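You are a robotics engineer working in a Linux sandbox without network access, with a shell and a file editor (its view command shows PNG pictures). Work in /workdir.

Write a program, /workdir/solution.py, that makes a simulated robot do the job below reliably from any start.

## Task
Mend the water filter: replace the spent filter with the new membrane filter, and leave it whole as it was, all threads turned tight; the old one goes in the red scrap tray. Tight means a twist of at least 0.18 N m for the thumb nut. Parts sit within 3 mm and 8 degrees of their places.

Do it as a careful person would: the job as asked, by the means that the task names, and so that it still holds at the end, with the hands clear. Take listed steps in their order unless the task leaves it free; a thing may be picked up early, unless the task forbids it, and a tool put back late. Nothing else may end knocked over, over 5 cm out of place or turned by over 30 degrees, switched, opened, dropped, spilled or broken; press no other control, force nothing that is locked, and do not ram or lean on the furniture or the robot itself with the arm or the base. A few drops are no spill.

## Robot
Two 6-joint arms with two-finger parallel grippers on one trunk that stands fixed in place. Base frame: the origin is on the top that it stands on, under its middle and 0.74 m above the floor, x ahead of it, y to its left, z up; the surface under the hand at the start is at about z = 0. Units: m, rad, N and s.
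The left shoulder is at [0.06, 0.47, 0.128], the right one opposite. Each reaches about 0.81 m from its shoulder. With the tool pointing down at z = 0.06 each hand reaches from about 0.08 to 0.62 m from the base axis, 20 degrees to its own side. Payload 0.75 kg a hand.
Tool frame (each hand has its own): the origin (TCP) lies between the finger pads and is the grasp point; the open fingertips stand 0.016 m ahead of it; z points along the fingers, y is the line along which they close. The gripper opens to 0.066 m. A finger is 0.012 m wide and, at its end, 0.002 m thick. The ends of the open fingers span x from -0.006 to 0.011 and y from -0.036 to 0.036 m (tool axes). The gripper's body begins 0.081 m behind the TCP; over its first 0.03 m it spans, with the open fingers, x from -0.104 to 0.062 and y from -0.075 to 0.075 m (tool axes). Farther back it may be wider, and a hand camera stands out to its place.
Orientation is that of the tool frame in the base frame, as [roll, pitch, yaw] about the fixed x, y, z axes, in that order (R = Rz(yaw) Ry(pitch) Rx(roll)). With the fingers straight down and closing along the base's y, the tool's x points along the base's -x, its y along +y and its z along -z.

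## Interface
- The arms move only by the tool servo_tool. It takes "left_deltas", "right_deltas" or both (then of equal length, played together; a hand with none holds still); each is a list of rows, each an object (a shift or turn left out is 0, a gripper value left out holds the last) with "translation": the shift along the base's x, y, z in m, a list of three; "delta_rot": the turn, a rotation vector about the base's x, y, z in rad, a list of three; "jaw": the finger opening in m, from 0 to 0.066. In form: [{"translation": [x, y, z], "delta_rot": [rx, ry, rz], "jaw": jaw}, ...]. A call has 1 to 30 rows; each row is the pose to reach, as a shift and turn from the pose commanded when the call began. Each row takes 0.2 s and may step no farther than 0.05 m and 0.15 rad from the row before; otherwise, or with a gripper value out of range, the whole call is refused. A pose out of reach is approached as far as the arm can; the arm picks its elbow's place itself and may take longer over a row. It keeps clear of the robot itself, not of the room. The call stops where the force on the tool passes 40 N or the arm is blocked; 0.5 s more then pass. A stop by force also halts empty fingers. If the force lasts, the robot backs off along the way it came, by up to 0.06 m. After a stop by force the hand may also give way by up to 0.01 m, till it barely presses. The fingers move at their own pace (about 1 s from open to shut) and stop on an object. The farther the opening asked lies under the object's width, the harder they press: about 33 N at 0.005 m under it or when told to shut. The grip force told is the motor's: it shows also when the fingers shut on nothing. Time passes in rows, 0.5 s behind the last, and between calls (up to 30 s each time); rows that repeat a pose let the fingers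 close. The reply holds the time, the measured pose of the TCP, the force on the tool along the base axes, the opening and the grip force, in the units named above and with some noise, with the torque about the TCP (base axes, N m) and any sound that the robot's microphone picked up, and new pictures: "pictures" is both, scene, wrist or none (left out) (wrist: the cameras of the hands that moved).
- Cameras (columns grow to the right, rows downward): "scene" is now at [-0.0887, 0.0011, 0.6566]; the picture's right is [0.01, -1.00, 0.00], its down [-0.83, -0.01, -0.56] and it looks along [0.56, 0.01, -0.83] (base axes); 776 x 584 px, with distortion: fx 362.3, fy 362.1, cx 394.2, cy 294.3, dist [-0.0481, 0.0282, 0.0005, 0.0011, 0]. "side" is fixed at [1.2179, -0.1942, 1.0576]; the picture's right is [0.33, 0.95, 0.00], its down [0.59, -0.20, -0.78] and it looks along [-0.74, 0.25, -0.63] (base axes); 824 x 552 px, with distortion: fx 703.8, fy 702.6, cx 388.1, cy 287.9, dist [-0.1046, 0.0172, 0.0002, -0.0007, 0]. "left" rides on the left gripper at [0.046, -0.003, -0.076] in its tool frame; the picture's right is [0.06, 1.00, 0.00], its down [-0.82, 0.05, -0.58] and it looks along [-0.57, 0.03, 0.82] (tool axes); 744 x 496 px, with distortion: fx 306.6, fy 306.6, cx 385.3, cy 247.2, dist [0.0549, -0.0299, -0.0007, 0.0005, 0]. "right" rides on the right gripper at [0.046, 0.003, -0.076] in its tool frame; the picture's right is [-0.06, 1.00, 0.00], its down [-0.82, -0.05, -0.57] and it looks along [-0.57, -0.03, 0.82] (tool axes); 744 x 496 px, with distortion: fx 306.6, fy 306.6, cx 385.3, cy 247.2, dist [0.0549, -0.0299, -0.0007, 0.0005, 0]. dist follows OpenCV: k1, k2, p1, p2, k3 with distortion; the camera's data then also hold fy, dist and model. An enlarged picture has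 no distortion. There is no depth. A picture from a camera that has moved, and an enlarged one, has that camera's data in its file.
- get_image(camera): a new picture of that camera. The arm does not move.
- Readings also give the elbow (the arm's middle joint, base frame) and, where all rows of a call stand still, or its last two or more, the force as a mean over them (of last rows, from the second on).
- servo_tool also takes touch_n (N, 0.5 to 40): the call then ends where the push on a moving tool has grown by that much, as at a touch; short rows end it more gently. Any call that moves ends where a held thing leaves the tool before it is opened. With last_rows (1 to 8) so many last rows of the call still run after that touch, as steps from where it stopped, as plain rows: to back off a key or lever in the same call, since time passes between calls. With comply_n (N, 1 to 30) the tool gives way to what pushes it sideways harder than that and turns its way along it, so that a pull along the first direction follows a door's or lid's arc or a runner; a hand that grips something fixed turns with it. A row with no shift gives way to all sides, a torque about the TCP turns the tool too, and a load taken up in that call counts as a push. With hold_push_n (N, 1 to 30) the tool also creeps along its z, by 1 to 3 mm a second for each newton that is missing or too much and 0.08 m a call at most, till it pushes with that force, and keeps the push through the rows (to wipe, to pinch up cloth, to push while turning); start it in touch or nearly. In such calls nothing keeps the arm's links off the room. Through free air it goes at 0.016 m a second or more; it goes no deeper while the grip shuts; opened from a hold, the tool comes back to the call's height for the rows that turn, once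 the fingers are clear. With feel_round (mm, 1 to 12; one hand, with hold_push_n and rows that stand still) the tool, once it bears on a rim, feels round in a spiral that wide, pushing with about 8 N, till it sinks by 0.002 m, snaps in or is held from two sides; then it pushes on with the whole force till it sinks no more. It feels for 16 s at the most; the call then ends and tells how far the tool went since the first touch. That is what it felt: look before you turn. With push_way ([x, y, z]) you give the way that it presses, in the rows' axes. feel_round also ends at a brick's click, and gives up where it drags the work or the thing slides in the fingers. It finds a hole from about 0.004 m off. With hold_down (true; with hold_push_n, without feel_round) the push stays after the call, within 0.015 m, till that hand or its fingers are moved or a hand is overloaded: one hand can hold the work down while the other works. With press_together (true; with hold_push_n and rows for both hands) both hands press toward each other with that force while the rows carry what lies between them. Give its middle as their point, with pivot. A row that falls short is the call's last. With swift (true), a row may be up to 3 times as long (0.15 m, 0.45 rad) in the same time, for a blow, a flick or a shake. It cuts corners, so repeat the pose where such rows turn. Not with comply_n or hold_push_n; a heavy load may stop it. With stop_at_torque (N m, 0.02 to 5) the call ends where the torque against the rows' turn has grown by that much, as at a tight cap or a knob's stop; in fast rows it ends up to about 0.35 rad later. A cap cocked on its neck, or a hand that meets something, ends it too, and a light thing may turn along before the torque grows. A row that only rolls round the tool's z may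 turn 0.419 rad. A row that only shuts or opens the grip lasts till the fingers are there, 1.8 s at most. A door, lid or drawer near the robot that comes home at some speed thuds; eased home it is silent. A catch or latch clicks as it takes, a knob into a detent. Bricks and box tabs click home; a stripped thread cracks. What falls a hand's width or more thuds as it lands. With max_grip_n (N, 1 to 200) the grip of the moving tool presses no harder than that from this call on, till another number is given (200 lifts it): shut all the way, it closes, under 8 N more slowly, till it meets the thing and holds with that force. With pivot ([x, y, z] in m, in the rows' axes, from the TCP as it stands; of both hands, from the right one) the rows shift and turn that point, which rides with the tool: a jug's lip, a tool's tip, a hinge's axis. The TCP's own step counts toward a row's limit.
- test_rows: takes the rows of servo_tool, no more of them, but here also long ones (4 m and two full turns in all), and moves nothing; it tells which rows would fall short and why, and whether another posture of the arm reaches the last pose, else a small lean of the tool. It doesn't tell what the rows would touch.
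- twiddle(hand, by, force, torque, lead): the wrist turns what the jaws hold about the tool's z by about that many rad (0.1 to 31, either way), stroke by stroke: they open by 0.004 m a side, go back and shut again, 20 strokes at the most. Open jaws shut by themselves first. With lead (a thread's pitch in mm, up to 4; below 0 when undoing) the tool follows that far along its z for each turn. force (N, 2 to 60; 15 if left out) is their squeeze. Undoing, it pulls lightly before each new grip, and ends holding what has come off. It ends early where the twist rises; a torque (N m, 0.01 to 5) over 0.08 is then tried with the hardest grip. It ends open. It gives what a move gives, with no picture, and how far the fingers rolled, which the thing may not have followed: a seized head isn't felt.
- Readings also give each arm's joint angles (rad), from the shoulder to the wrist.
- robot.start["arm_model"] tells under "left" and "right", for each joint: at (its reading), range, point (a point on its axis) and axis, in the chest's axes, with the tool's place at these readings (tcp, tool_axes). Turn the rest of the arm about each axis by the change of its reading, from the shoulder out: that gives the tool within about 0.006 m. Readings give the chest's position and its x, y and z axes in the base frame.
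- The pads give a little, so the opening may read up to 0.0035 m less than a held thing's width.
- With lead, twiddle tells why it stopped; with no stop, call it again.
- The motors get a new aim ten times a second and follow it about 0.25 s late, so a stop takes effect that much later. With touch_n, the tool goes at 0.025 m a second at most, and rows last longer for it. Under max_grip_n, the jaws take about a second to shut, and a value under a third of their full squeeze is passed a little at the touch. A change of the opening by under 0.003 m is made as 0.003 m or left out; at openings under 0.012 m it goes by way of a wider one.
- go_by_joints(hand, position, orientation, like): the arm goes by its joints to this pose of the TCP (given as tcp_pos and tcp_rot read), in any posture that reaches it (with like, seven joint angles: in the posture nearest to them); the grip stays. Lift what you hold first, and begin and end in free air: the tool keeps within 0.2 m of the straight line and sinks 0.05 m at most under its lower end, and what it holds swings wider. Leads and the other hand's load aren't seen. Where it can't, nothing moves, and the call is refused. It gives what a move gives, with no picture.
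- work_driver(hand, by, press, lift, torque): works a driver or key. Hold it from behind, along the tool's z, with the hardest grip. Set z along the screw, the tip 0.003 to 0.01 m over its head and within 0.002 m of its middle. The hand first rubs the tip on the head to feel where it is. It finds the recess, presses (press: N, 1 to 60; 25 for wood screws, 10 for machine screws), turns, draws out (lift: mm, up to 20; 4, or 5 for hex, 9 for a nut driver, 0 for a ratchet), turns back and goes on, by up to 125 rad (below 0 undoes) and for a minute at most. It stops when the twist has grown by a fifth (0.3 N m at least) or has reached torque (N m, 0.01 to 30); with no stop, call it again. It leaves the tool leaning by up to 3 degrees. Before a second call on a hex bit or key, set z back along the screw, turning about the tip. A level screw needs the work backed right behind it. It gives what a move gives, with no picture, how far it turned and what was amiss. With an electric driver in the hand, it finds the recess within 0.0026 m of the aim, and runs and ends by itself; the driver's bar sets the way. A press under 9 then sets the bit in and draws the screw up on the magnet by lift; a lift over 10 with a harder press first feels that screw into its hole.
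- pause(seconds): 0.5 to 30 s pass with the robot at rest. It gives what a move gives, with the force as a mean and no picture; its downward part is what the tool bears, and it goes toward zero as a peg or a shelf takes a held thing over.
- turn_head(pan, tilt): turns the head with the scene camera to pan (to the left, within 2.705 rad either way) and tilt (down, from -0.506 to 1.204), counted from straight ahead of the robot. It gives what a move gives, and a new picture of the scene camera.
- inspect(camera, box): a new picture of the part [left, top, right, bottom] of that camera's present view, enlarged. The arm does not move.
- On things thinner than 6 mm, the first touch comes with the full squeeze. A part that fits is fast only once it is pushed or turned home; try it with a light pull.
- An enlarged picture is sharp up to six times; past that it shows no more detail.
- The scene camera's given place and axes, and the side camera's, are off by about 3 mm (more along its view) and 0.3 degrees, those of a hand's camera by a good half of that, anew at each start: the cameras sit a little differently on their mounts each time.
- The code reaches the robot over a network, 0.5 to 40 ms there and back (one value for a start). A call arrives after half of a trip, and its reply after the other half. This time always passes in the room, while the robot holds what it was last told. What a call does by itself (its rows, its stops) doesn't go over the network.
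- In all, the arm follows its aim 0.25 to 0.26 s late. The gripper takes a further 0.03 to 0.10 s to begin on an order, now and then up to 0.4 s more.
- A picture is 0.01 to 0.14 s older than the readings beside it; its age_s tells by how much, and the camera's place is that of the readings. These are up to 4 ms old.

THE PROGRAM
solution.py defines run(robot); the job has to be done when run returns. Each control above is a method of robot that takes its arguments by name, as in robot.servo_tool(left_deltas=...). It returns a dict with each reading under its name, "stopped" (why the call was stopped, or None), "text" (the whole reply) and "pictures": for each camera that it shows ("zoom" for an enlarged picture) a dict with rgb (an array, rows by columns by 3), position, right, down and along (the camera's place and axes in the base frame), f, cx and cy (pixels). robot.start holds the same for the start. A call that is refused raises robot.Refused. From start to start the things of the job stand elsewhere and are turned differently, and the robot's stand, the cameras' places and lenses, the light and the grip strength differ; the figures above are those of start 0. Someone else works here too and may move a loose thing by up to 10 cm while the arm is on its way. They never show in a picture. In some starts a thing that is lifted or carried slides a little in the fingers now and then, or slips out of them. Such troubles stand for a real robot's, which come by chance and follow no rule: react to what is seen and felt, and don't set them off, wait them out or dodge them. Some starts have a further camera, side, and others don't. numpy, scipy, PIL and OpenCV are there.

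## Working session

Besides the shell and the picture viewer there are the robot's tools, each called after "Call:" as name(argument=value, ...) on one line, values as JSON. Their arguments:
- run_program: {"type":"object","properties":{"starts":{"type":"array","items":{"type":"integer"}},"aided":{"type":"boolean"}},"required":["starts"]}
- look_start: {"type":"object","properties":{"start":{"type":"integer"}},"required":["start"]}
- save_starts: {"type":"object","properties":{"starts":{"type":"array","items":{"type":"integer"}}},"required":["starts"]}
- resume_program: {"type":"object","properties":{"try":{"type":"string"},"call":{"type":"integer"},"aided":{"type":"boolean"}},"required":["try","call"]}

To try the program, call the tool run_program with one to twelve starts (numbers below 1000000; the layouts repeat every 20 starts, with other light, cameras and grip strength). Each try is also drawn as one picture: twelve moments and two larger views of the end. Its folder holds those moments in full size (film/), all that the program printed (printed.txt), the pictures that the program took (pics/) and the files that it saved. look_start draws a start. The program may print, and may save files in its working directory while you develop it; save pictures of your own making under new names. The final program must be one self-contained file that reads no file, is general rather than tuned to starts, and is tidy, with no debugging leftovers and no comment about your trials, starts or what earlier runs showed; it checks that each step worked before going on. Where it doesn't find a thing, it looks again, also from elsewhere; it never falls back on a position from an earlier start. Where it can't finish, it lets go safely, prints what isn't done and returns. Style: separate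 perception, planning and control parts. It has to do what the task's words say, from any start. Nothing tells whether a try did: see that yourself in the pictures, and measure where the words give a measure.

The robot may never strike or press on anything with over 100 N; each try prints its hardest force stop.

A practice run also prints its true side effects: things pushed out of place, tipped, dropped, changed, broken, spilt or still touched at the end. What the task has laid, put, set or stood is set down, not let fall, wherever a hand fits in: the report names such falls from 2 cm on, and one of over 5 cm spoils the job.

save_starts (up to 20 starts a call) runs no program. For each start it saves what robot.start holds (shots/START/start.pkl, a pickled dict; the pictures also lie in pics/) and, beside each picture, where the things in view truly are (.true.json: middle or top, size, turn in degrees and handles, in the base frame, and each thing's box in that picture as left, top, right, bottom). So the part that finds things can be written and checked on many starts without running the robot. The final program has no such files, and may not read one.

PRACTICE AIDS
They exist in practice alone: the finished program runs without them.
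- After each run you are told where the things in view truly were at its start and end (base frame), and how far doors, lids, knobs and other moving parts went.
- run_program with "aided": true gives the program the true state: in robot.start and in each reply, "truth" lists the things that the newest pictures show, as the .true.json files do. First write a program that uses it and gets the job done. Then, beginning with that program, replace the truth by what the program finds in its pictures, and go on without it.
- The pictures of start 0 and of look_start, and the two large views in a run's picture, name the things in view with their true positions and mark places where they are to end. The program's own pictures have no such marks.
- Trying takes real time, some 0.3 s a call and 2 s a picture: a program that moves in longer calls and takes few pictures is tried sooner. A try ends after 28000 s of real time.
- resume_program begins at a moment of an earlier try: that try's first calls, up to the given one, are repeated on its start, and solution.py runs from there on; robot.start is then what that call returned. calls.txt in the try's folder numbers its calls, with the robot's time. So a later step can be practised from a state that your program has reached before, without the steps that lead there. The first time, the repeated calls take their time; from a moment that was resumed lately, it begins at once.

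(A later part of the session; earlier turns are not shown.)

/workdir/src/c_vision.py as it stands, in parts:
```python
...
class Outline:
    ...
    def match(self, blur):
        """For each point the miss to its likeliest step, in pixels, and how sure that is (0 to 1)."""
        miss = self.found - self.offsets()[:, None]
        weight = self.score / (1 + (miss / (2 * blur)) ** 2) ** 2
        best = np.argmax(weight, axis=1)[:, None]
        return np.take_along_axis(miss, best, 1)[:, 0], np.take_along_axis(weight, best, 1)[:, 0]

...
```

```bash
cd /workdir; grep EXP runs/008_start2/trace.txt; echo; sed -n '/===== 3/,/===== 4/p' runs/008_start0/trace.txt | cut -c1-170 | head -70
```

```text
#22 t25 EXP nut in tool [-1.0 0.2 3.0]
#25 t28 EXP moved in tool [-0.2 0.2 -0.0] 0.0287
#33 t34 EXP nut in tool [-0.9 0.7 2.9]
#36 t37 EXP moved in tool [-0.2 0.6 0.0] 0.0287
#42 t40 EXP nut in tool [-2.9 0.1 3.1]
#45 t43 EXP moved in tool [-0.2 0.1 -0.1] 0.0283
#49 t46 EXP nut in tool [-3.5 -0.1 3.3]
#52 t49 EXP moved in tool [-0.1 0.1 -0.2] 0.028
#60 t55 EXP nut in tool [-3.7 1.3 3.6]
#63 t58 EXP moved in tool [-0.3 1.1 -0.1] 0.028
#71 t63 EXP nut in tool [4.4 -0.2 3.3]
#74 t66 EXP moved in tool [-0.2 -0.0 -0.4] 0.0287
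#82 t72 EXP nut in tool [7.4 0.9 3.9]
#85 t75 EXP moved in tool [-0.2 0.8 0.3] 0.0287
#90 t78 EXP nut in tool [8.1 -0.4 3.5]
#93 t81 EXP moved in tool [-0.0 -0.4 -0.2] 0.0287
#104 t89 EXP nut in tool [0.4 -0.2 6.3]
#107 t92 EXP moved in tool [-0.1 -0.1 -0.2] 0.0287
#113 t95 EXP nut in tool [-1.8 -0.3 6.3]
#116 t98 EXP moved in tool [0.1 -0.2 -0.1] 0.0283
#122 t102 EXP nut in tool [-3.0 0.2 6.7]
#125 t106 EXP moved in tool [-0.4 0.2 -0.2] 0.0283
#131 t110 EXP nut in tool [-3.8 -0.1 7.0]
#134 t113 EXP moved in tool [-0.0 -0.2 -0.1] 0.0276
#142 t119 EXP nut in tool [-4.7 -0.2 6.6]
#145 t122 EXP moved in tool [-0.2 -0.2 -0.3] 0.0273
#152 t126 EXP nut in tool [4.1 -0.4 7.2]
#154 t128 EXP moved in tool [-0.0 -0.4 -0.1] 0.0287
#166 t137 EXP nut in tool [6.4 -0.3 6.5]
#168 t140 EXP moved in tool [-0.1 -0.2 -0.2] 0.0287
#175 t144 EXP nut in tool [8.8 -0.2 6.6]
#178 t148 EXP moved in tool [0.1 -0.1 -0.2] 0.0287

#58 t78 ===== 3 unscrew the left thumb nut
#59 t84 l go [0.7 148.9 221.0] miss [-0.6 1.1 1.7][-0.4 -0.1 -0.0] q [ 0.92  0.19  1.35 -0.01  1.58  0.87] lean 0
#60 t84 l look True 0.85/760 corr [0.0 0.2 0.3][-0.2 -0.1 -0.0] | left thumb nut err[0.2 0.4 -0.2] z157.3 tilt 0.0/0 0.82/45;
#61 t85 l move [1.1 149.9 196.4] miss [-0.9 0.2 -2.1][0.0 0.2 -0.1]
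#62 t85 l look True 0.83/720 corr [-0.1 0.0 -0.1][0.0 0.0 -0.0] | left thumb nut err[0.2 0.5 -0.5] z157.0 tilt 0.0/0 0.71/45;
#62 t85 l settle [-0.8 0.2 -2.3][-0.0 0.2 0.0] -> [-0.8 0.2 -2.3][-0.0 0.2 0.0]
#63 t86 l move [0.7 149.9 178.5] miss [-0.6 0.2 -0.9][0.1 -0.1 -0.1]
#63 t86 l settle [-0.6 0.2 -0.9][0.1 -0.1 -0.1] -> [-0.6 0.2 -0.9][0.1 -0.1 -0.1]
#64 t89 l roll -2.90 at -2.889 moved [-0.2 0.3 0.0] [0.4 150.2 178.5] Tz -0.03 w 0.0452
#65 t89 l look True 0.86/763 corr [-0.2 -0.4 0.4][0.2 -0.2 0.2] | left thumb nut err[0.4 0.4 0.0] z157.5 tilt 0.0/0 0.66/60;
#65 t89 l settle [-0.1 0.2 -0.8][-0.0 -0.0 -0.0] -> [-0.1 0.2 -0.8][-0.0 -0.0 -0.0]
#67 t91 l grip (0, 200.0) moved [0.4 0.0 -0.7][-0.1 -0.0 0.2] w 0.0288
#68 t95 l roll 2.90 at 2.885 moved [-0.0 0.2 1.2] [0.3 150.0 179.3] Tz -0.07 w 0.0288
#69 t96 l push 5.0 moved [-0.1 -0.0 0.1][-0.0 -0.0 0.1] [0.2 150.0 179.4] F [  3.6  -6.5 -12.3] w 0.0288
#71 t98 l grip (0.045200000000000004,) moved [0.1 -0.1 -0.2][-0.0 -0.0 -0.0] w 0.0448
#72 t101 l roll -2.90 at -2.888 moved [0.3 0.5 -0.1] [0.6 150.4 179.1] Tz 0.04 w 0.0448
#73 t101 l look True 0.85/751 corr [0.0 -0.3 0.3][0.1 -0.2 0.1] | left thumb nut err[0.3 0.3 -0.1] z158.4 tilt 0.0/0 0.68/60;
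#73 t101 l settle [-0.9 -0.1 -0.4][0.4 0.2 -0.0] -> [-0.9 -0.1 -0.4][0.4 0.2 -0.0]
#75 t103 l grip (0, 200.0) moved [0.1 -0.5 -0.0][-0.1 0.1 -0.0] w 0.0288
#76 t107 l roll 2.90 at 2.885 moved [-0.1 -0.4 1.2] [0.5 149.4 180.5] Tz -0.02 w 0.0284
#77 t108 l push 5.0 moved [0.0 0.1 0.1][-0.0 -0.0 0.2] [0.5 149.4 180.6] F [ 4.5 -5.8 -7.6] w 0.0284
#79 t110 l grip (0.045200000000000004,) moved [0.1 -0.3 -0.2][-0.1 -0.0 -0.0] w 0.0454
#80 t114 l roll -2.90 at -2.890 moved [0.2 0.3 -0.3] [0.8 149.4 180.0] Tz -0.01 w 0.0454
#81 t114 l look True 0.85/751 corr [-0.2 -0.0 0.4][0.1 -0.1 0.1] | left thumb nut err[0.2 0.2 -0.0] z159.5 tilt 0.0/0 0.65/56;
#83 t116 l settle [-1.0 0.7 -0.5][1.1 0.6 -0.0] -> [0.2 -0.6 0.7][0.8 0.3 0.0]
#85 t118 l grip (0, 200.0) moved [-0.2 -0.0 -0.0][-0.1 0.2 -0.1] w 0.0284
#86 t121 l roll 2.90 at 2.890 moved [0.4 0.1 2.1] [-0.5 150.7 181.3] Tz -0.05 w 0.028
#87 t122 l push 5.0 moved [-0.1 -0.0 0.1][0.1 -0.1 0.2] [-0.6 150.7 181.4] F [  8.5 -12.2  -9.6] w 0.028
#89 t124 l grip (0.045200000000000004,) moved [-0.5 0.2 -0.3][-0.0 0.2 -0.0] w 0.0452
#90 t128 l roll -2.90 at -2.886 moved [-0.6 1.2 -0.2] [-1.8 152.2 180.9] Tz 0.01 w 0.0452
#91 t128 l look True 0.86/738 corr [0.2 -0.1 0.1][0.1 -0.1 0.1] | left thumb nut err[0.1 0.4 -0.0] z160.5 tilt 0.0/0 0.70/61;
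#93 t130 l settle [0.9 -1.8 -0.1][0.9 -0.1 -0.0] -> [-0.0 0.1 -0.1][1.0 0.6 0.3]
#95 t131 l grip (0, 200.0) moved [-0.0 0.7 -0.1][0.1 0.2 0.1] w 0.028
#96 t135 l roll 2.90 at 2.883 moved [-0.1 0.4 1.9] [-0.8 151.1 182.9] Tz -0.02 w 0.028
#97 t136 l push 5.0 moved [-0.1 0.1 0.1][-0.1 0.0 0.1] [-0.9 151.2 183.0] F [ 10.1 -12.6  -3.4] w 0.028
#99 t138 l grip (0.045200000000000004,) moved [-0.4 0.2 -0.2][-0.2 -0.0 -0.0] w 0.045
#100 t142 l roll -2.90 at -2.886 moved [0.3 1.0 -1.0] [-1.0 152.4 181.8] Tz -0.04 w 0.045
#101 t142 l look True 0.86/752 corr [0.2 -0.1 0.2][0.1 -0.1 0.0] | left thumb nut err[0.2 0.5 0.2] z161.7 tilt 0.0/0 0.74/64;
#102 t143 l settle [0.1 -2.1 0.2][1.4 0.7 -0.0] -> [0.9 -0.2 1.0][0.9 0.2 0.4]
#104 t145 l grip (0, 200.0) moved [0.3 1.0 0.2][0.2 0.1 0.1] w 0.028
#105 t148 l roll 2.90 at 2.891 moved [0.4 0.2 1.8] [-0.9 151.5 183.2] Tz -0.06 w 0.028
#106 t150 l push 5.0 moved [-0.1 0.0 0.1][0.0 -0.0 0.2] [-1.0 151.5 183.3] F [  2.7  -5.  -14.7] w 0.028
#108 t151 l grip (0.045200000000000004,) moved [0.4 0.2 -0.1][0.0 -0.1 0.0] w 0.045
#109 t155 l roll -2.90 at -2.890 moved [0.6 0.9 0.1] [-0.1 152.6 183.3] Tz -0.03 w 0.045
#110 t155 l look True 0.86/744 corr [-0.0 -0.1 0.2][0.1 -0.1 0.1] | left thumb nut err[0.1 0.5 -0.5] z163.0 tilt 0.0/0 0.73/65;
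#114 t159 l settle [-0.8 -2.3 0.0][0.8 0.4 -0.0] -> [0.2 -0.6 0.9][0.6 -0.0 0.5]
#116 t161 l grip (0, 200.0) moved [0.8 -0.4 0.5][-0.1 -0.1 -0.0] w 0.028
#117 t164 l roll 2.90 at 2.888 moved [-0.3 -0.0 1.4] [-0.5 150.3 184.5] Tz -0.01 w 0.028
#118 t165 l push 5.0 moved [-0.1 0.0 0.2][-0.0 0.1 0.2] [-0.6 150.3 184.7] F [  1.   -2.6 -16.8] w 0.028
#120 t167 l grip (0.045200000000000004,) moved [-0.3 -0.1 -0.3][0.0 -0.1 0.0] w 0.045
#121 t171 l roll -2.90 at -2.889 moved [0.1 -0.1 1.0] [-0.8 150.1 185.4] Tz 0.0 w 0.045
#122 t171 l look True 0.86/760 corr [0.0 -0.2 0.2][0.1 -0.1 0.2] | left thumb nut err[0.8 0.5 -0.6] z163.9 tilt 0.0/0 0.77/67;
#122 t171 l settle [-0.3 0.3 -1.1][0.9 0.2 -0.0] -> [-0.3 0.3 -1.1][0.9 0.2 -0.0]
#124 t173 l grip (0, 200.0) moved [0.5 0.3 0.1][-0.0 -0.0 -0.0] w 0.028
#125 t177 l roll 2.90 at 2.900 moved [-0.4 -0.1 6.7] [-0.6 150.1 192.3] Tz -0.01 w 0.028
#126 t178 l push 5.0 moved [-0.1 0.2 7.1][-0.8 -0.4 0.2] [-0.7 150.3 199.5] F [ 0.3 -0.6 -6.5] w 0.028
#127 t179 l move [-1.0 148.6 221.7] miss [0.1 1.4 -0.2][0.2 0.0 0.2]
#128 t179 l look True 0.98/522 corr [0.3 -0.1 0.4][-0.0 -0.1 -0.0] | left thumb nut err[0.3 0.5 -0.7] z199.8 tilt 0.6/1 0.80/49; hold [-0.2 0.2 0.7][-0.1 0.4 -0.0]
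#130 t189 l go [28.2 410.3 67.1] miss [0.6 -0.9 0.3][-0.1 -0.2 -0.7] q [ 0.24 -0.06  2.21 -0.02  0.98  0.2 ] lean 1
#131 t189 l look False 0.00/0 corr [0.0 0.0 0.0][0.0 0.0 0.0] | left thumb nut err[1.6 -0.1 -1.0] z44.5 tilt 0.7/2 0.82/53; hold [-0.3 0.2 1.0][0.7 1.8 -145.5]
#132 t191 l move [28.7 409.4 26.3] miss [-0.0 -0.0 0.4][-0.1 0.0 0.2]
#133 t191 l look False 0.00/0 corr [0.0 0.0 0.0][0.0 0.0 0.0] | left thumb nut err[1.2 0.1 -2.0] z3.5 tilt 0.3/1 0.83/54; hold [-0.3 0.2 1.1][0.3 2.0 -145.5]
#133 t191 l settle [-0.1 -0.1 0.5][-0.1 -0.3 0.1] -> [-0.1 -0.1 0.5][-0.1 -0.3 0.1]
#134 t192 l push -3.0 moved [-0.4 -0.2 -1.3][0.1 0.2 -0.0] [28.3 409.3 25.0] F [-1.9  1.1  3.4] w 0.028
#135 t193 l push -3.0 moved [-0.9 0.1 -1.2][0.0 0.2 0.1] [27.4 409.4 23.8] F [1.4 0.1 4.8] w 0.028
#136 t195 l push -3.0 moved [-0.3 0.4 -1.1][0.1 0.3 -0.0] [27.0 409.8 22.7] F [ 0.9 -0.1  5.1] w 0.028
#137 t196 l push -3.0 moved [-0.5 -0.1 -1.3][0.1 0.2 -0.0] [26.5 409.7 21.5] F [-1.8  0.2  4.5] w 0.028
#138 t197 l push -3.0 moved [0.0 -0.0 -0.1][0.0 0.0 0.0] [26.5 409.7 21.4] F [-3.3  1.   6.2] w 0.028
#140 t198 l grip (0.045200000000000004,) moved [0.2 0.1 0.2][-0.0 -0.0 -0.0] w 0.045
#141 t200 l move [26.9 409.7 66.4] miss [-0.2 0.1 0.2][0.1 -0.1 0.1]
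```

```bash
cd /workdir && sed -n '/===== 5/,$p' runs/008_start0/trace.txt | cut -c1-200 | grep -v '^  '; echo; sed -n '/===== 5/,$p' runs/008_start16/trace.txt | cut -c1-200 | grep -v '^  '
```

```text
#225 t324 ===== 5 lift the clamp bar off
#226 t331 r go [1.2 2.0 212.5] miss [-1.2 -0.3 0.4][0.0 0.0 0.2] q [ 1.08  0.67  0.62 -0.03  1.75 -0.53] lean 5
#227 t331 r look True 0.94/655 corr [-0.4 -0.1 -0.5][0.1 0.1 -0.1] | clamp bar err[-0.9 0.7 -0.1] z148.4 tilt 0.0/0 yaw 0.3/0 0.95/207;
#228 t332 r move [0.6 1.5 178.2] miss [-0.7 0.4 -0.6][-0.0 0.3 -0.1]
#229 t332 r look True 0.91/690 corr [0.1 0.1 0.2][0.1 0.0 -0.1] | clamp bar err[-0.8 0.8 -0.0] z148.4 tilt 0.0/0 yaw 0.3/0 0.90/235;
#229 t332 r settle [-0.7 0.3 -0.7][-0.1 0.3 0.0] -> [-0.7 0.3 -0.7][-0.1 0.3 0.0]
#230 t334 r move [-0.4 2.9 168.4] miss [0.3 -0.9 -0.3][-0.2 0.0 -0.2]
#232 t336 r settle [0.3 -0.9 -0.3][-0.2 0.0 -0.2] -> [-0.2 -0.5 0.3][0.1 0.4 0.2]
#234 t338 r grip (0, 200.0) moved [-0.9 0.4 0.2][0.0 0.1 0.1] w 0.0376
#235 t340 r move [-1.1 2.7 180.2] miss [0.2 0.3 2.8][0.3 -0.1 -0.1]
#236 t341 r move [-1.0 2.5 196.3] miss [0.1 0.6 1.7][0.5 -0.2 -0.1]
#237 t343 r move [-1.6 2.3 210.5] miss [0.7 0.7 2.5][0.5 -0.3 -0.3]
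#238 t343 r look True 0.96/243 corr [0.0 -0.0 -0.4][0.0 0.0 -0.1] | clamp bar err[-0.2 0.4 0.2] z190.6 tilt 0.5/1 yaw 0.5/0 0.91/392; hold [-0.6 -0.1 0.0][0.2 -0.0 0.0]
#239 t347 r go [-120.4 -29.2 70.0] miss [0.1 1.0 3.5][0.5 -0.1 0.0] q [ 1.29  0.39  1.57 -0.04  1.08 -0.34] lean 4
#240 t347 r look True 0.85/334 corr [0.5 0.0 -0.5][0.1 -0.0 -0.1] | clamp bar err[-0.7 -0.0 -0.4] z50.0 tilt 0.6/0 yaw -0.2/0 0.97/421; hold [-0.6 0.0 -0.0][-0.3 -0.3 0.1]
#241 t349 r move [-120.5 -27.7 35.9] miss [-0.0 -0.5 -3.5][-0.1 -0.1 -0.0]
#242 t349 r look True 0.72/214 corr [0.2 -0.1 -0.3][-0.0 0.0 -0.0] | clamp bar err[0.2 0.5 -0.5] z16.0 tilt 0.3/0 yaw 0.0/0 0.95/414; hold [-0.7 0.0 0.2][-0.3 -0.4 0.1]
#243 t350 r settle [-0.2 -0.5 -3.0][-0.2 -0.2 -0.0] -> [0.2 0.1 -0.6][0.0 -0.3 -0.0]
#244 t351 r push -3.0 moved [-0.3 -0.5 -3.8][-0.4 0.2 0.0] [-121.0 -28.8 29.5] F [-0.2 -2.2  0.1] w 0.0376
#245 t352 r push -3.0 moved [0.2 -0.2 -1.8][-0.1 0.0 -0.0] [-120.8 -29.0 27.8] F [0.5 0.2 3.8] w 0.0376
#246 t353 r push -3.0 moved [-0.0 -0.0 0.0][-0.0 -0.0 0.0] [-120.8 -29.0 27.8] F [1.  1.7 8.7] w 0.0376
#248 t355 r grip (0.0531,) moved [-0.0 -0.1 0.1][-0.0 0.0 0.0] w 0.0536
#249 t356 r move [-121.4 -30.2 72.8] miss [0.6 1.1 0.1][-0.1 0.0 -0.3]
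#250 t356 r look True 0.91/825 corr [0.0 -0.2 0.3][0.0 0.0 -0.1] | clamp bar err[-0.5 -0.5 -0.5] z9.0 tilt 0.0/0 yaw -0.1/0 0.98/383;
#251 t358 checkpoint 6
#251 t358 ===== 6 put the spent filter in the scrap tray
#252 t363 r go [-83.4 -367.3 300.7] miss [0.4 0.2 -0.7][0.2 0.2 -0.5] q [ 0.56 -0.49  1.8  -0.07  1.81  0.5 ] lean 0
#253 t368 l go [0.8 -30.7 214.9] miss [-0.1 -1.6 0.4][-0.3 0.1 0.1] q [ 1.11  0.81  0.35 -0.03  1.78  0.02] lean 10
#254 t368 l look True 0.90/703 corr [-0.4 -0.5 -0.7][-0.0 0.1 -0.2] | spent filter err[-0.4 -0.2 -0.5] z23.0 tilt 0.0/0 yaw 0.3/0 0.55/76;
#255 t369 l move [-0.0 -30.0 195.7] miss [0.7 -2.4 -3.4][-0.1 -0.0 -0.2]
#256 t369 l look True 0.89/739 corr [-0.0 -0.4 -0.0][-0.0 0.0 -0.0] | spent filter err[-0.5 -0.1 -0.5] z23.0 tilt 0.1/0 yaw 0.3/0 0.60/89;
#258 t371 l settle [0.6 -1.8 -3.3][-0.1 -0.1 -0.2] -> [0.9 -0.1 -0.1][0.3 -0.1 0.3]
#259 t372 l move [0.0 -30.1 169.4] miss [0.6 -2.2 0.9][-0.1 -0.2 -0.1]
#260 t374 l settle [0.6 -2.2 0.9][-0.1 -0.2 -0.1] -> [0.0 -0.4 0.4][0.4 0.1 0.2]
#262 t375 l grip (0, 200.0) moved [-0.9 1.8 -0.2][0.5 0.4 -0.0] w 0.0152
#263 t377 l move [-0.6 -29.1 173.9] miss [0.2 -0.9 9.1][-1.2 -0.6 -0.0]
#263 t377 Traceback (most recent call last):
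<run_path>.Trouble: the spent filter is stuck


#219 t321 ===== 5 lift the clamp bar off
#220 t328 r go [-0.9 2.8 213.5] miss [0.9 -1.1 -0.7][-0.0 0.0 -0.1] q [ 1.02  0.67  0.61  0.09  1.81 -0.53] lean 5
#221 t328 r look True 0.91/656 corr [-0.0 0.0 0.1][0.0 0.1 -0.0] | clamp bar err[-0.3 0.4 0.1] z148.5 tilt 0.0/0 yaw 0.7/1 0.94/213;
#222 t329 r move [0.3 2.3 177.5] miss [-0.4 -0.5 0.3][-0.0 0.1 -0.2]
#223 t329 r look True 0.91/699 corr [0.1 0.0 0.1][-0.0 0.0 -0.1] | clamp bar err[-0.2 0.4 -0.0] z148.4 tilt 0.0/0 yaw 0.8/1 0.90/238;
#223 t329 r settle [-0.4 -0.5 0.1][0.0 0.1 0.0] -> [-0.4 -0.5 0.1][0.0 0.1 0.0]
#224 t330 r move [-0.2 1.7 168.2] miss [0.1 0.3 -0.1][0.2 0.1 0.0]
#224 t330 r settle [0.1 0.3 -0.1][0.2 0.1 0.0] -> [0.1 0.3 -0.1][0.2 0.1 0.0]
#226 t332 r grip (0, 200.0) moved [-0.0 -0.5 -1.5][-0.2 -0.0 0.0] w 0.0375
#227 t334 r move [-0.1 1.2 177.9] miss [-0.1 -0.1 3.8][0.3 -0.2 0.0]
#228 t336 r move [-0.4 0.9 192.5] miss [0.3 0.2 4.2][0.6 -0.3 0.1]
#229 t337 r move [-0.3 1.2 208.8] miss [0.2 -0.0 2.9][0.5 -0.4 0.1]
#230 t337 r look True 0.97/249 corr [-0.2 0.0 -0.1][0.0 0.0 0.0] | clamp bar err[0.1 -0.0 1.3] z185.7 tilt 1.0/1 yaw 0.6/1 0.93/400; hold [0.7 0.1 4.7][0.0 0.4 0.1]
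#231 t340      !! servo_tool stopped in row 5 (right hand): the held thing left the tool; the commanded pose is now the measured one None
#231 t340 Traceback (most recent call last):
<run_path>.Missing: the clamp bar is not in the fingers
```

```bash
cd /workdir && for s in 0 1 4 5 8 11 16; do echo "== $s"; grep 'hold \[' runs/008_start$s/trace.txt | python3 -c "
import sys,re
last=None
for l in sys.stdin:
    m=re.match(r'(#\d+) t\d+ (.) look (\w+) \S+ corr \S+ \S+ \S+ \S+ \S+ \| (.*)hold (.*)',l)
    name=[x for x in m[4].split(';') if x.strip()][-1].split(' err')[0].strip()
    h=m[5].strip()
    if name!=last: print(); print('  ',m[1],name,end=' ')
    print(h.split(']')[0]+']',end=' '); last=name
print()
"; done
```

```text
== 0

   #21 right pipe link [0.0 0.0 0.1] [0.1 -0.0 0.0] [0.1 -0.1 -0.0] 
   #45 left pipe link [-0.2 -0.1 0.1] [-0.2 0.0 0.2] [-0.2 -0.1 0.1] 
   #128 left thumb nut [-0.2 0.2 0.7] [-0.3 0.2 1.0] [-0.3 0.2 1.1] 
   #212 right thumb nut [-0.6 0.0 0.5] 
   #215 right thumb nut:- 0.79/52 [-0.9 -0.0 1.1] 
   #217 right thumb nut:- 0.79/53 [-0.9 -0.1 1.2] 
   #238 clamp bar [-0.6 -0.1 0.0] [-0.6 0.0 -0.0] [-0.7 0.0 0.2] 
== 1

   #21 right pipe link [0.3 0.0 -0.0] [0.4 -0.0 -0.1] [0.4 -0.0 -0.1] 
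   #43 left pipe link [0.3 0.0 0.1] [0.1 0.1 0.3] [0.1 -0.1 0.2] 
   #122 left thumb nut [-0.3 0.1 0.6] [-0.6 0.2 1.2] [-0.8 0.2 1.5] 
   #201 right thumb nut [0.0 -0.0 0.6] 
   #204 right thumb nut:- 0.78/52 [0.0 -0.1 0.8] 
   #206 right thumb nut:- 0.77/51 [0.1 -0.0 0.8] 
   #223 clamp bar [0.1 0.1 -0.2] [0.1 0.2 -0.3] [0.0 0.2 -0.3] 
   #251 spent filter [0.1 -0.5 0.5] [-0.1 -0.5 0.4] [-0.0 -0.6 0.5] 
   #274 new filter [-0.0 0.3 -0.1] [-0.1 0.3 -0.0] [0.6 0.5 0.1] 
   #303 clamp bar [0.1 0.1 0.2] [0.1 0.1 0.1] [0.1 0.2 0.2] [0.1 0.1 0.3] 
   #340 right thumb nut [-0.2 -0.1 -0.3] [-0.2 -0.2 -0.3] [-0.2 -0.0 -0.3] 
== 4

   #22 right pipe link [-0.1 -0.0 -0.1] [-0.2 -0.0 0.0] [-0.2 0.1 -0.0] 
   #45 left pipe link [0.2 -0.0 0.1] [0.2 0.0 0.3] [0.2 0.0 0.2] 
   #125 left thumb nut [-0.1 0.1 0.8] [-0.4 0.1 1.3] [-0.5 0.2 1.5] 
   #207 right thumb nut [-0.2 -0.2 0.6] 
   #210 right thumb nut:- 0.80/55 [-0.4 -0.1 0.9] 
   #212 right thumb nut:- 0.82/58 [-0.4 -0.2 1.0] 
   #232 clamp bar [0.3 -0.0 0.1] [0.3 0.1 0.0] [0.2 0.2 0.1] 
   #259 spent filter [0.4 -0.0 0.2] [0.8 0.0 0.0] [0.7 -0.0 -0.0] 
   #282 new filter [-0.3 0.0 -0.3] [-0.3 -0.1 -0.5] [-0.9 0.1 -0.5] [-0.0 -0.6 -0.5] 
   #320 clamp bar [-0.2 0.1 0.0] [-0.2 0.0 -0.0] [-0.2 0.1 -0.1] [-0.2 0.1 -0.1] 
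   #354 right thumb nut [0.0 -0.1 -0.5] [0.1 -0.1 -0.5] [0.2 -0.1 -0.7] 
== 5

   #21 right pipe link [-0.1 -0.0 -0.0] [-0.0 -0.0 -0.0] [-0.1 -0.0 -0.0] 
   #45 left pipe link [-0.1 0.0 0.3] [-0.1 -0.0 0.3] [-0.1 -0.1 0.3] 
   #126 left thumb nut [-0.4 0.0 0.7] [-0.6 0.1 0.9] [-0.5 0.1 0.9] 
   #209 right thumb nut [-0.3 -0.0 0.7] 
   #212 right thumb nut:- 0.78/50 [-0.5 -0.0 1.1] 
   #214 right thumb nut:- 0.82/56 [-0.6 -0.1 1.4] 
   #236 clamp bar [0.6 -0.1 -0.1] [0.7 0.0 -0.4] [0.6 0.1 -0.2] 
   #261 spent filter [0.2 -0.3 0.3] [0.2 -0.3 0.3] [0.4 -0.3 0.4] 
   #283 new filter [-0.1 -0.2 0.0] [-0.1 0.2 0.1] [-0.3 0.2 0.2] 
   #307 clamp bar [-0.1 0.1 -0.0] [-0.1 0.0 0.1] [-0.1 0.0 -0.1] 
   #337 right thumb nut [-0.3 0.0 0.4] [-0.6 0.1 0.7] [-0.6 0.1 0.9] 
== 8

   #27 right pipe link [-0.4 -0.0 0.2] [-0.4 -0.0 0.2] [-0.4 -0.0 0.2] 
   #50 left pipe link [0.5 0.0 0.2] [0.4 0.1 0.3] [0.4 0.0 0.3] 
   #130 left thumb nut [-0.5 0.0 0.7] [-0.7 0.0 1.0] [-0.8 0.0 1.1] 
   #213 right thumb nut [0.0 -0.0 0.5] 
   #216 right thumb nut:- 0.68/45 [-0.3 0.1 0.9] 
   #218 right thumb nut:- 0.76/51 [-0.6 0.0 1.4] 
   #237 clamp bar [-0.3 -0.1 0.3] [-0.3 -0.0 0.3] [-0.4 -0.0 0.5] 
   #264 spent filter [0.3 -0.3 0.2] [0.1 -0.1 0.2] [0.3 -0.2 0.2] 
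   #285 new filter [0.2 -0.9 -0.1] [0.3 -0.7 -0.4] [0.2 -0.7 -0.5] 
   #311 clamp bar [-0.4 -0.0 0.1] [-0.4 -0.1 -0.1] [-0.4 -0.1 -0.1] [-0.5 -0.1 -0.3] [-0.6 -0.1 -0.3] [-0.6 -0.1 -0.3] 
   #362 right thumb nut [-0.5 -0.0 0.3] [-0.8 -0.1 0.6] [-0.9 -0.0 0.8] 
== 11

   #22 right pipe link [-0.2 0.1 -0.1] [-0.2 0.1 -0.1] [-0.2 0.1 -0.1] 
   #45 left pipe link [0.5 0.0 0.0] [0.4 -0.0 -0.0] [0.4 -0.0 -0.1] 
   #120 left thumb nut [-0.4 0.1 0.6] [-0.6 0.2 1.0] [-0.5 0.1 1.0] 
   #196 right thumb nut [-0.0 0.0 0.5] 
   #199 right thumb nut:- 0.77/49 [-0.4 -0.0 1.0] 
   #201 right thumb nut:- 0.78/50 [-0.5 -0.2 1.2] 
   #220 clamp bar [0.5 0.1 -0.2] [0.5 0.1 -0.1] [0.5 0.1 -0.2] 
   #247 spent filter [0.7 -0.6 0.2] [1.4 -0.1 0.3] [1.6 -0.1 0.4] 
   #268 new filter [-0.1 -0.1 -0.2] [0.3 -0.2 -0.3] [0.8 -0.2 -0.3] 
   #292 clamp bar [-0.0 0.1 -0.2] [-0.0 0.1 -0.1] [-0.1 0.1 -0.1] [-0.0 0.1 -0.2] [-0.0 0.2 -0.2] [-0.0 0.2 -0.3] 
   #342 right thumb nut [-0.1 0.0 0.4] [-0.5 0.2 1.0] [-0.7 0.2 1.3] 
== 16

   #22 right pipe link [0.1 0.0 0.3] [0.1 -0.0 0.2] [0.1 -0.1 0.3] 
   #44 left pipe link [0.1 -0.1 0.0] [0.0 0.0 0.3] [0.2 -0.1 0.1] 
   #121 left thumb nut [-0.6 0.1 0.7] [-0.7 0.2 0.9] [-0.7 0.2 1.0] 
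   #205 right thumb nut [-0.3 0.1 0.6] 
   #208 right thumb nut:- 0.83/58 [-0.4 -0.0 0.8] 
   #210 right thumb nut:- 0.85/58 [-0.4 -0.0 1.0] 
   #230 clamp bar [0.7 0.1 4.7] 
```

```bash
cd /workdir && sed -n '/===== 6/,$p' runs/008_start8/trace.txt | cut -c1-200 | grep -v '^  File\|^    '
```

```text
#250 t360 ===== 6 put the spent filter in the scrap tray
#251 t366 r go [-85.1 -364.4 300.8] miss [0.5 -0.1 -0.8][-0.1 0.1 0.0] q [ 0.55 -0.51  1.8  -0.04  1.81  0.59] lean 0
#252 t371 l go [-1.8 -31.4 214.3] miss [1.9 -0.2 1.0][-0.4 -0.1 -0.2] q [ 1.1   0.64  0.67 -0.01  1.59  0.08] lean 15
#253 t371 l look True 0.86/676 corr [0.2 0.3 0.3][-0.1 0.1 0.0] | spent filter err[1.0 0.1 -0.5] z23.0 tilt 0.0/0 yaw -0.0/0 0.60/79;
#254 t372 l move [-0.8 -31.5 197.9] miss [0.8 -0.1 -5.6][0.3 0.3 -0.1]
#255 t372 l look True 0.88/716 corr [-0.0 0.1 0.2][-0.0 -0.0 -0.0] | spent filter err[0.8 0.3 -0.5] z23.0 tilt 0.1/0 yaw -0.0/0 0.62/89;
#256 t373 l settle [0.5 -0.0 -5.8][0.3 0.3 -0.1] -> [0.3 -0.1 0.9][-0.3 0.1 -0.1]
#257 t375 l move [-0.9 -31.9 173.3] miss [0.8 0.3 -3.0][0.3 0.1 0.0]
#258 t376 l settle [0.8 0.4 -3.0][0.3 0.1 0.0] -> [-0.4 0.0 0.6][-0.1 0.3 -0.1]
#260 t378 l grip (0, 200.0) moved [-0.3 0.1 -0.4][0.1 0.1 -0.0] w 0.0151
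#261 t379 l move [0.7 -31.9 177.3] miss [-0.6 0.4 5.4][-0.3 -0.1 -0.0]
#262 t381 l move [0.5 -32.5 190.9] miss [-0.5 1.0 5.1][-0.6 -0.2 -0.1]
#263 t383 l move [0.1 -32.8 204.3] miss [0.0 1.3 5.0][-0.5 -0.3 0.2]
#264 t383 l look True 0.94/552 corr [-0.3 0.4 0.2][0.0 0.1 0.0] | spent filter err[0.1 1.1 -0.5] z58.0 tilt 0.7/1 yaw -0.2/0 0.70/90; hold [0.3 -0.3 0.2][0.1 0.1 -0.0]
#265 t388 l go [-10.6 267.3 202.7] miss [1.6 -0.6 1.9][-0.4 0.1 0.3] q [ 0.63 -0.26  1.96  0.11  1.23 -0.43] lean 15
#266 t388 l look True 0.94/510 corr [-0.3 -0.5 -0.6][0.0 -0.0 -0.1] | spent filter err[0.2 0.3 0.1] z55.6 tilt 0.4/1 yaw -0.7/-1 0.85/113; hold [0.1 -0.1 0.2][0.1 -0.0 -0.0]
#267 t390 l move [-8.4 266.5 163.2] miss [-0.4 0.1 0.3][-0.1 -0.1 0.1]
#268 t390 l look True 0.93/503 corr [-0.4 -0.4 -0.1][0.0 0.1 -0.1] | spent filter err[-0.3 0.3 0.1] z16.6 tilt 0.3/0 yaw -0.4/0 0.76/82; hold [0.3 -0.2 0.2][0.1 0.0 -0.0]
#268 t390 l settle [0.5 0.1 0.4][-0.2 -0.2 0.2] -> [0.5 0.1 0.4][-0.2 -0.2 0.2]
#269 t392 l push -3.0 moved [0.0 -0.2 -3.0][0.3 0.4 0.0] [-8.7 266.0 160.1] F [-1.5  0.6  1.4] w 0.0151
#270 t393 l push -3.0 moved [0.2 -0.1 -0.6][-0.0 0.1 -0.0] [-8.5 265.9 159.5] F [-0.6 -0.3  9.7] w 0.0151
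#272 t394 l grip (0.032,) moved [0.0 -0.2 0.2][-0.0 0.0 0.0] w 0.0322
#273 t396 l move [-7.9 265.2 205.0] miss [-0.5 0.6 -0.3][0.2 -0.0 -0.3]
#274 t396 l look True 0.89/647 corr [-0.3 0.1 -0.1][0.0 0.0 -0.0] | spent filter err[-0.2 0.2 -0.5] z13.0 tilt 0.0/0 yaw -0.4/0 0.59/73;
#275 t397 checkpoint 7
#275 t397 ===== 7 put the new filter in
#276 t401 l go [-82.4 374.0 300.6] miss [-0.7 1.2 -0.6][0.1 -0.2 0.1] q [ 0.51 -0.47  1.78  0.01  1.86  0.53] lean 0
#277 t405 r go [41.3 -282.3 202.4] miss [-0.6 -0.6 -1.4][-0.1 0.2 -0.2] q [ 0.57 -0.05  1.71 -0.04  1.44 -0.57] lean 0
#278 t405 r look True 0.93/680 corr [0.4 -0.3 0.9][0.3 0.1 -0.0] | new filter err[0.2 0.5 -0.5] z9.0 tilt 0.0/0 yaw 67.6/67 0.91/116;
#279 t407 r move [41.0 -282.7 178.6] miss [-0.5 0.0 -0.6][-0.2 0.0 -0.1]
#280 t407 r look True 0.92/687 corr [0.3 -0.4 0.2][0.0 -0.0 -0.0] | new filter err[0.2 0.4 -0.5] z9.0 tilt 0.0/0 yaw 67.6/67 0.90/132;
#280 t407 r settle [-0.8 0.3 -0.8][-0.2 0.0 -0.1] -> [-0.8 0.3 -0.8][-0.2 0.0 -0.1]
#281 t408 r move [40.1 -282.9 155.6] miss [0.4 0.2 0.4][-0.1 -0.1 0.1]
#281 t408 r settle [0.5 0.2 0.4][-0.1 -0.1 0.1] -> [0.5 0.2 0.4][-0.1 -0.1 0.1]
#283 t410 r grip (0, 200.0) moved [-0.3 0.2 -0.0][0.1 0.1 0.1] w 0.0151
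#284 t412 r move [38.6 -282.4 197.6] miss [1.2 -0.3 3.0][0.1 -0.3 -0.1]
#285 t412 r look True 0.93/498 corr [0.0 -0.0 0.3][0.1 0.0 0.0] | new filter err[0.3 0.7 -0.2] z51.3 tilt 0.2/0 yaw 67.7/67 0.86/96; hold [0.2 -0.9 -0.1][0.4 0.1 0.0]
#287 t421 r go [1.8 -30.1 214.4] miss [0.5 -1.4 4.3][0.7 -0.2 -0.1] q [ 1.06  0.57  0.78 -0.04  1.75  1.1 ] lean 0
#288 t421 r look True 0.83/605 corr [-0.4 0.5 -0.6][0.1 -0.1 0.0] | new filter err[0.4 0.1 0.1] z67.6 tilt 0.6/0 yaw 0.2/0 0.76/80; hold [0.3 -0.7 -0.4][0.3 0.1 0.0]
#289 t423 r move [1.7 -31.6 188.7] miss [0.5 0.0 2.2][0.3 -0.2 0.0]
#290 t423 r look True 0.79/489 corr [-0.0 -0.1 -0.1][-0.0 0.0 0.0] | new filter err[0.8 0.3 -0.1] z42.4 tilt 0.4/0 yaw -0.0/-1 0.70/70; hold [0.2 -0.7 -0.5][0.3 0.1 0.0]
#291 t424 r settle [1.2 1.0 2.3][0.3 -0.2 0.0] -> [0.1 -0.3 -0.4][-0.2 0.1 0.0]
#292 t425 r push -3.0 moved [-0.3 0.1 -4.7][-0.5 0.4 0.1] [1.7 -31.6 186.6] F [1.5 2.3 3.1] w 0.0151
#293 t426 r push -3.0 moved [0.5 0.3 -4.4][-0.4 0.1 -0.0] [2.2 -31.3 182.2] F [-1.  -1.1  0.7] w 0.0151
#294 t427 r move [1.8 -31.6 172.2] miss [0.5 0.0 2.0][0.2 -0.1 -0.0]
#295 t428 r push -3.0 moved [-0.3 -0.2 -2.8][-0.3 0.2 -0.0] [1.5 -31.7 169.5] F [ -8.5 -14.   -2. ] w 0.0151
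#296 t429 r push -3.0 moved [0.1 0.1 0.0][0.0 -0.0 -0.0] [1.6 -31.7 169.5] F [-1.4 -2.4  6.4] w 0.0151
#298 t431 r grip (0.032,) moved [-0.2 -0.1 -0.7][0.1 0.0 -0.0] w 0.0322
#299 t433 r move [0.8 -33.2 216.0] miss [0.6 1.5 -2.2][-0.2 0.1 0.2]
#300 t433 r look True 0.83/759 corr [-0.1 0.3 -0.2][0.0 -0.1 -0.0] | new filter err[0.6 -0.1 -0.2] z23.3 tilt 0.5/0 yaw 0.0/-1 0.77/95;
#301 t434 checkpoint 8
#301 t434 ===== 8 put the clamp bar back
#303 t442 r go [-118.6 -32.3 73.3] miss [-0.4 -0.2 0.4][0.1 -0.4 0.2] q [ 1.27  0.36  1.61 -0.    1.06 -0.27] lean 5
#304 t442 r look True 0.94/820 corr [0.6 -1.1 -0.7][-0.1 0.0 -0.0] | clamp bar err[0.3 0.2 -0.5] z9.0 tilt 0.0/0 yaw -0.2/0 0.98/393;
#305 t443 r move [-120.2 -32.0 39.3] miss [-0.6 -0.6 -1.0][0.4 0.1 -0.1]
#306 t443 r look True 0.89/762 corr [0.1 -0.2 -0.0][-0.1 -0.0 -0.0] | clamp bar err[0.3 0.6 -0.5] z9.0 tilt 0.0/0 yaw -0.2/0 0.91/411;
#306 t443 r settle [-0.7 0.1 -1.0][0.4 0.1 -0.1] -> [-0.7 0.1 -1.0][0.4 0.1 -0.1]
#307 t445 r move [-121.7 -31.7 29.1] miss [0.1 -0.5 -0.4][-0.3 0.1 -0.1]
#307 t445 r settle [0.1 -0.6 -0.4][-0.3 0.1 -0.1] -> [0.1 -0.6 -0.4][-0.3 0.1 -0.1]
#309 t447 r grip (0, 200.0) moved [0.2 -0.2 0.2][-0.1 0.0 -0.1] w 0.0377
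#310 t449 r move [-121.6 -32.6 71.7] miss [0.1 0.8 2.6][0.3 -0.1 0.0]
#311 t449 r look True 0.91/322 corr [-0.2 -0.2 -0.1][-0.1 0.0 0.0] | clamp bar err[0.0 0.9 -0.2] z51.3 tilt 0.4/0 yaw -0.2/0 0.98/431; hold [-0.4 -0.0 0.1][-0.2 -0.2 -0.0]
#312 t454 r go [-0.0 2.0 223.2] miss [-0.1 -0.3 3.1][0.2 -0.2 0.2] q [ 1.08  0.67  0.56  0.    1.79 -0.44] lean 5
#313 t454 r look True 0.98/251 corr [-0.5 0.3 -0.3][0.1 0.1 0.1] | clamp bar err[0.2 -0.1 0.3] z202.7 tilt 0.3/0 yaw 0.0/0 0.93/405; hold [-0.4 -0.1 -0.1][0.1 -0.1 -0.1]
#314 t455 r move [0.4 3.3 196.9] miss [-0.5 -1.5 1.8][0.2 0.2 -0.1]
#315 t455 r look True 0.93/264 corr [-0.3 -0.0 -0.2][-0.0 0.1 0.0] | clamp bar err[-0.1 -0.1 0.0] z176.5 tilt 0.2/0 yaw 0.2/0 0.92/403; hold [-0.4 -0.1 -0.1][0.1 -0.4 -0.1]
#320 t460 r settle [-0.3 -1.5 2.0][-0.1 0.2 -0.2] -> [0.4 0.2 -2.0][0.2 0.3 0.1]
#321 t461 r push -3.0 moved [0.9 0.1 -4.7][-0.7 0.2 0.0] [0.3 1.8 196.0] F [-11.8 -21.6  -7.4] w 0.0377
#322 t462 r push -3.0 moved [0.0 0.1 -0.0][-0.2 0.1 0.0] [0.4 1.9 196.0] F [-11.  -19.7  -3.6] w 0.0377
#323 t463 r move [0.0 3.0 199.2] miss [-0.1 -1.1 -0.5][0.0 0.0 0.1]
#324 t463 r look True 0.93/262 corr [-0.0 0.1 -0.1][0.0 -0.0 0.0] | clamp bar err[-0.3 0.7 -0.3] z179.1 tilt 0.8/1 yaw -0.0/0 0.93/409; hold [-0.5 -0.1 -0.3][0.2 -1.2 -0.1]
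#325 t464 r settle [-0.1 -1.3 -0.6][-0.8 0.1 0.1] -> [0.3 -0.1 -1.1][-0.3 0.1 0.0]
#326 t466 r push -3.0 moved [0.4 0.5 -3.5][-0.4 0.1 0.0] [0.0 2.5 196.0] F [-2.7 -7.2  1.4] w 0.0377
#327 t467 r push -3.0 moved [0.0 0.1 0.0][-0.1 0.0 0.0] [0.1 2.6 196.1] F [-10.3 -19.8  -4.2] w 0.0377
#328 t468 r move [0.0 2.1 200.2] miss [0.9 -0.1 -1.8][-0.3 0.0 0.1]
#329 t468 r look True 0.94/260 corr [-0.1 0.0 -0.1][0.0 0.0 0.0] | clamp bar err[-0.4 -0.3 -0.3] z180.2 tilt 0.6/1 yaw -0.0/0 0.93/410; hold [-0.6 -0.1 -0.3][0.1 -1.5 -0.0]
#334 t473 r settle [1.0 -0.3 -1.7][-0.6 -0.1 0.1] -> [-0.6 -0.6 2.1][0.2 -0.1 -0.2]
#335 t474 r push -3.0 moved [-0.2 -0.0 -0.1][0.1 -0.0 -0.0] [1.4 2.7 196.3] F [ 7.5 15.3 19.2] w 0.0377
#336 t475 r move [-0.2 2.3 196.5] miss [-0.9 -0.2 2.0][-0.1 0.0 -0.1]
#337 t475 r look True 0.92/265 corr [-0.1 0.0 -0.1][0.0 0.0 0.0] | clamp bar err[-0.5 -0.3 -0.1] z176.4 tilt 0.1/0 yaw 0.2/0 0.95/420; hold [-0.6 -0.1 -0.3][0.1 -1.5 -0.0]
#341 t479 r settle [-0.8 -0.2 2.1][-0.1 0.0 -0.1] -> [-0.4 -0.0 -1.2][-0.4 0.1 -0.1]
#342 t480 r push -3.0 moved [-0.6 -0.7 -8.7][-1.2 0.7 -0.1] [-1.3 1.3 191.0] F [-12.3 -21.5 -12.1] w 0.0377
#343 t481 r move [-1.6 1.0 181.7] miss [1.5 1.1 1.3][0.2 -0.2 0.1]
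#344 t482 r push -3.0 moved [-0.7 0.1 -5.1][-0.4 0.3 -0.0] [-2.2 1.1 176.6] F [1.1 3.  1.8] w 0.0377
#345 t483 r move [-1.7 0.9 168.9] miss [1.7 1.2 1.3][0.4 -0.2 0.2]
#346 t484 r push -3.0 moved [-0.3 0.0 -0.7][-0.2 0.0 0.1] [-2.0 0.9 168.2] F [ -5.3 -12.4  -0.3] w 0.0377
#348 t486 r grip (0.0531,) moved [-0.7 -0.5 1.8][-0.1 0.2 0.0] w 0.0535
#349 t487 r move [-2.7 -0.8 218.9] miss [-0.0 1.2 -3.8][-0.5 0.4 0.1]
#350 t487 r look True 0.82/669 corr [-0.1 0.1 -0.2][-0.0 0.1 0.1] | clamp bar err[0.1 0.0 0.4] z148.9 tilt 0.6/0 yaw -0.1/0 0.93/249;
#351 t488 checkpoint 9
#351 t488 ===== 9 screw the right thumb nut on
#352 t495 r go [29.7 -411.9 67.0] miss [-0.2 0.1 -1.5][-0.0 -0.2 0.2] q [ 0.2  -0.08  2.23 -0.04  0.96  0.24] lean 0
#353 t495 r look True 0.82/146 corr [0.1 -0.0 0.1][-0.0 0.0 -0.0] | right thumb nut:- 0.76/48;
#354 t496 r move [30.6 -412.2 37.9] miss [-1.1 -0.1 -0.9][0.1 -0.3 -0.0]
#355 t496 r look True 0.85/138 corr [-0.0 0.7 0.6][0.0 0.0 -0.0] | right thumb nut:- 0.67/50;
#355 t496 r settle [-0.9 0.1 -1.5][0.1 -0.4 -0.0] -> [-0.9 0.1 -1.5][0.1 -0.4 -0.0]
#356 t498 r move [31.2 -411.5 21.2] miss [-1.6 0.1 -0.7][0.2 -0.3 0.0]
#357 t499 r settle [-1.6 0.1 -0.7][0.2 -0.3 0.0] -> [-0.3 0.5 0.1][0.3 -0.8 0.0]
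#359 t501 r grip (0, 200.0) moved [1.3 -0.7 1.2][-0.2 -0.1 0.2] w 0.0281
#360 t502 r move [35.3 -412.0 69.3] miss [-4.0 -0.5 -2.8][-0.3 0.3 -0.3]
#361 t506 r go [-27.5 -147.8 229.9] miss [0.1 -2.1 -2.4][-0.1 0.3 -0.1] q [ 0.97  0.11  1.43 -0.03  1.58  1.  ] lean 1
#362 t506 r look True 0.80/540 corr [-0.0 -0.1 -0.7][-0.0 -0.2 0.0] | right stud:- 0.00/0; right thumb nut err[0.8 0.2 -1.1] z207.4 tilt 0.7/0 0.67/35; hold [-0.5 -0.0 0.3][0.1 -0.2 0.0]
#363 t508 r go [2.1 -150.0 220.1] miss [-0.5 0.1 -2.3][-0.3 0.3 0.0] q [ 0.9   0.16  1.39 -0.03  1.56  0.93] lean 1
#364 t510 r roll -2.90 at -2.888 moved [-0.2 -0.7 0.7] [1.9 -150.7 220.8] Tz 0.0 w 0.0281
#365 t510 r look True 0.77/483 corr [-0.0 -0.0 0.7][-0.1 -0.1 0.0] | right thumb nut err[0.4 0.1 -0.1] z199.4 tilt 1.3/1 0.80/52; hold [-0.8 -0.1 0.6][0.0 0.0 0.0]
#366 t512 r move [-0.4 -150.7 199.1] miss [0.2 0.0 1.1][0.5 -0.4 0.2]
#367 t512 r look True 0.74/485 corr [-0.3 0.2 0.1][0.0 -0.0 0.0] | right thumb nut err[0.1 -0.6 -0.6] z176.9 tilt 0.3/1 0.73/48; hold [-0.9 -0.0 0.8][-0.0 0.4 0.0]
#372 t517 r settle [1.5 -0.1 1.1][0.3 0.0 0.0] -> [-0.8 0.3 -0.1][-0.2 0.4 0.3]
#373 t518 r push -3.0 moved [0.5 0.3 -2.0][-0.1 0.1 -0.0] [1.1 -150.6 198.4] F [ 1.9  2.5 12.4] w 0.0281
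#374 t520 r push -3.0 moved [0.1 -0.0 -0.1][0.0 -0.0 -0.0] [1.2 -150.6 198.3] F [ 0.5  1.5 12.3] w 0.0281
#376 t522 r grip (0, 12.0) moved [0.9 0.1 -0.1][0.2 -0.1 -0.1] w 0.0283
#377 t526 r roll 2.90 at 2.884 moved [3.1 -2.2 -0.3] [5.3 -152.7 197.9] Tz 0.02 w 0.0283
#379 t528 r grip (0.045200000000000004,) moved [-0.2 0.9 0.1][0.2 -0.1 -0.1] w 0.0454
#380 t531 r roll -2.90 at -2.885 moved [0.9 -0.5 1.1] [6.0 -152.4 199.1] Tz -0.01 w 0.0454
#381 t531 r look True 0.70/568 corr [0.1 0.1 0.6][-0.1 -0.0 -0.1] | right thumb nut err[-7.7 -15.7 18.0] z175.5 tilt 0.0/180 0.00/0;
#382 t532 r settle [-6.0 2.1 -3.7][-1.2 0.7 0.0] -> [-0.6 -0.4 -1.5][-0.6 -0.1 -0.9]
#383 t532 r look True 0.72/569 corr [0.2 -0.1 0.1][-0.0 -0.1 -0.0] | right thumb nut err[-7.6 -15.6 18.0] z175.5 tilt 0.0/180 0.01/1;
#384 t534 r settle [-0.6 -0.2 -1.5][-0.6 -0.0 0.0] -> [0.4 -0.3 0.1][-0.5 -0.4 -0.0]
#386 t538 r grip (0, 12.0) moved [0.1 -0.0 -1.5][-0.1 -0.1 -0.1] w 0.0
#386 t538 Traceback (most recent call last):
<run_path>.Missing: the right thumb nut is not in the fingers
```

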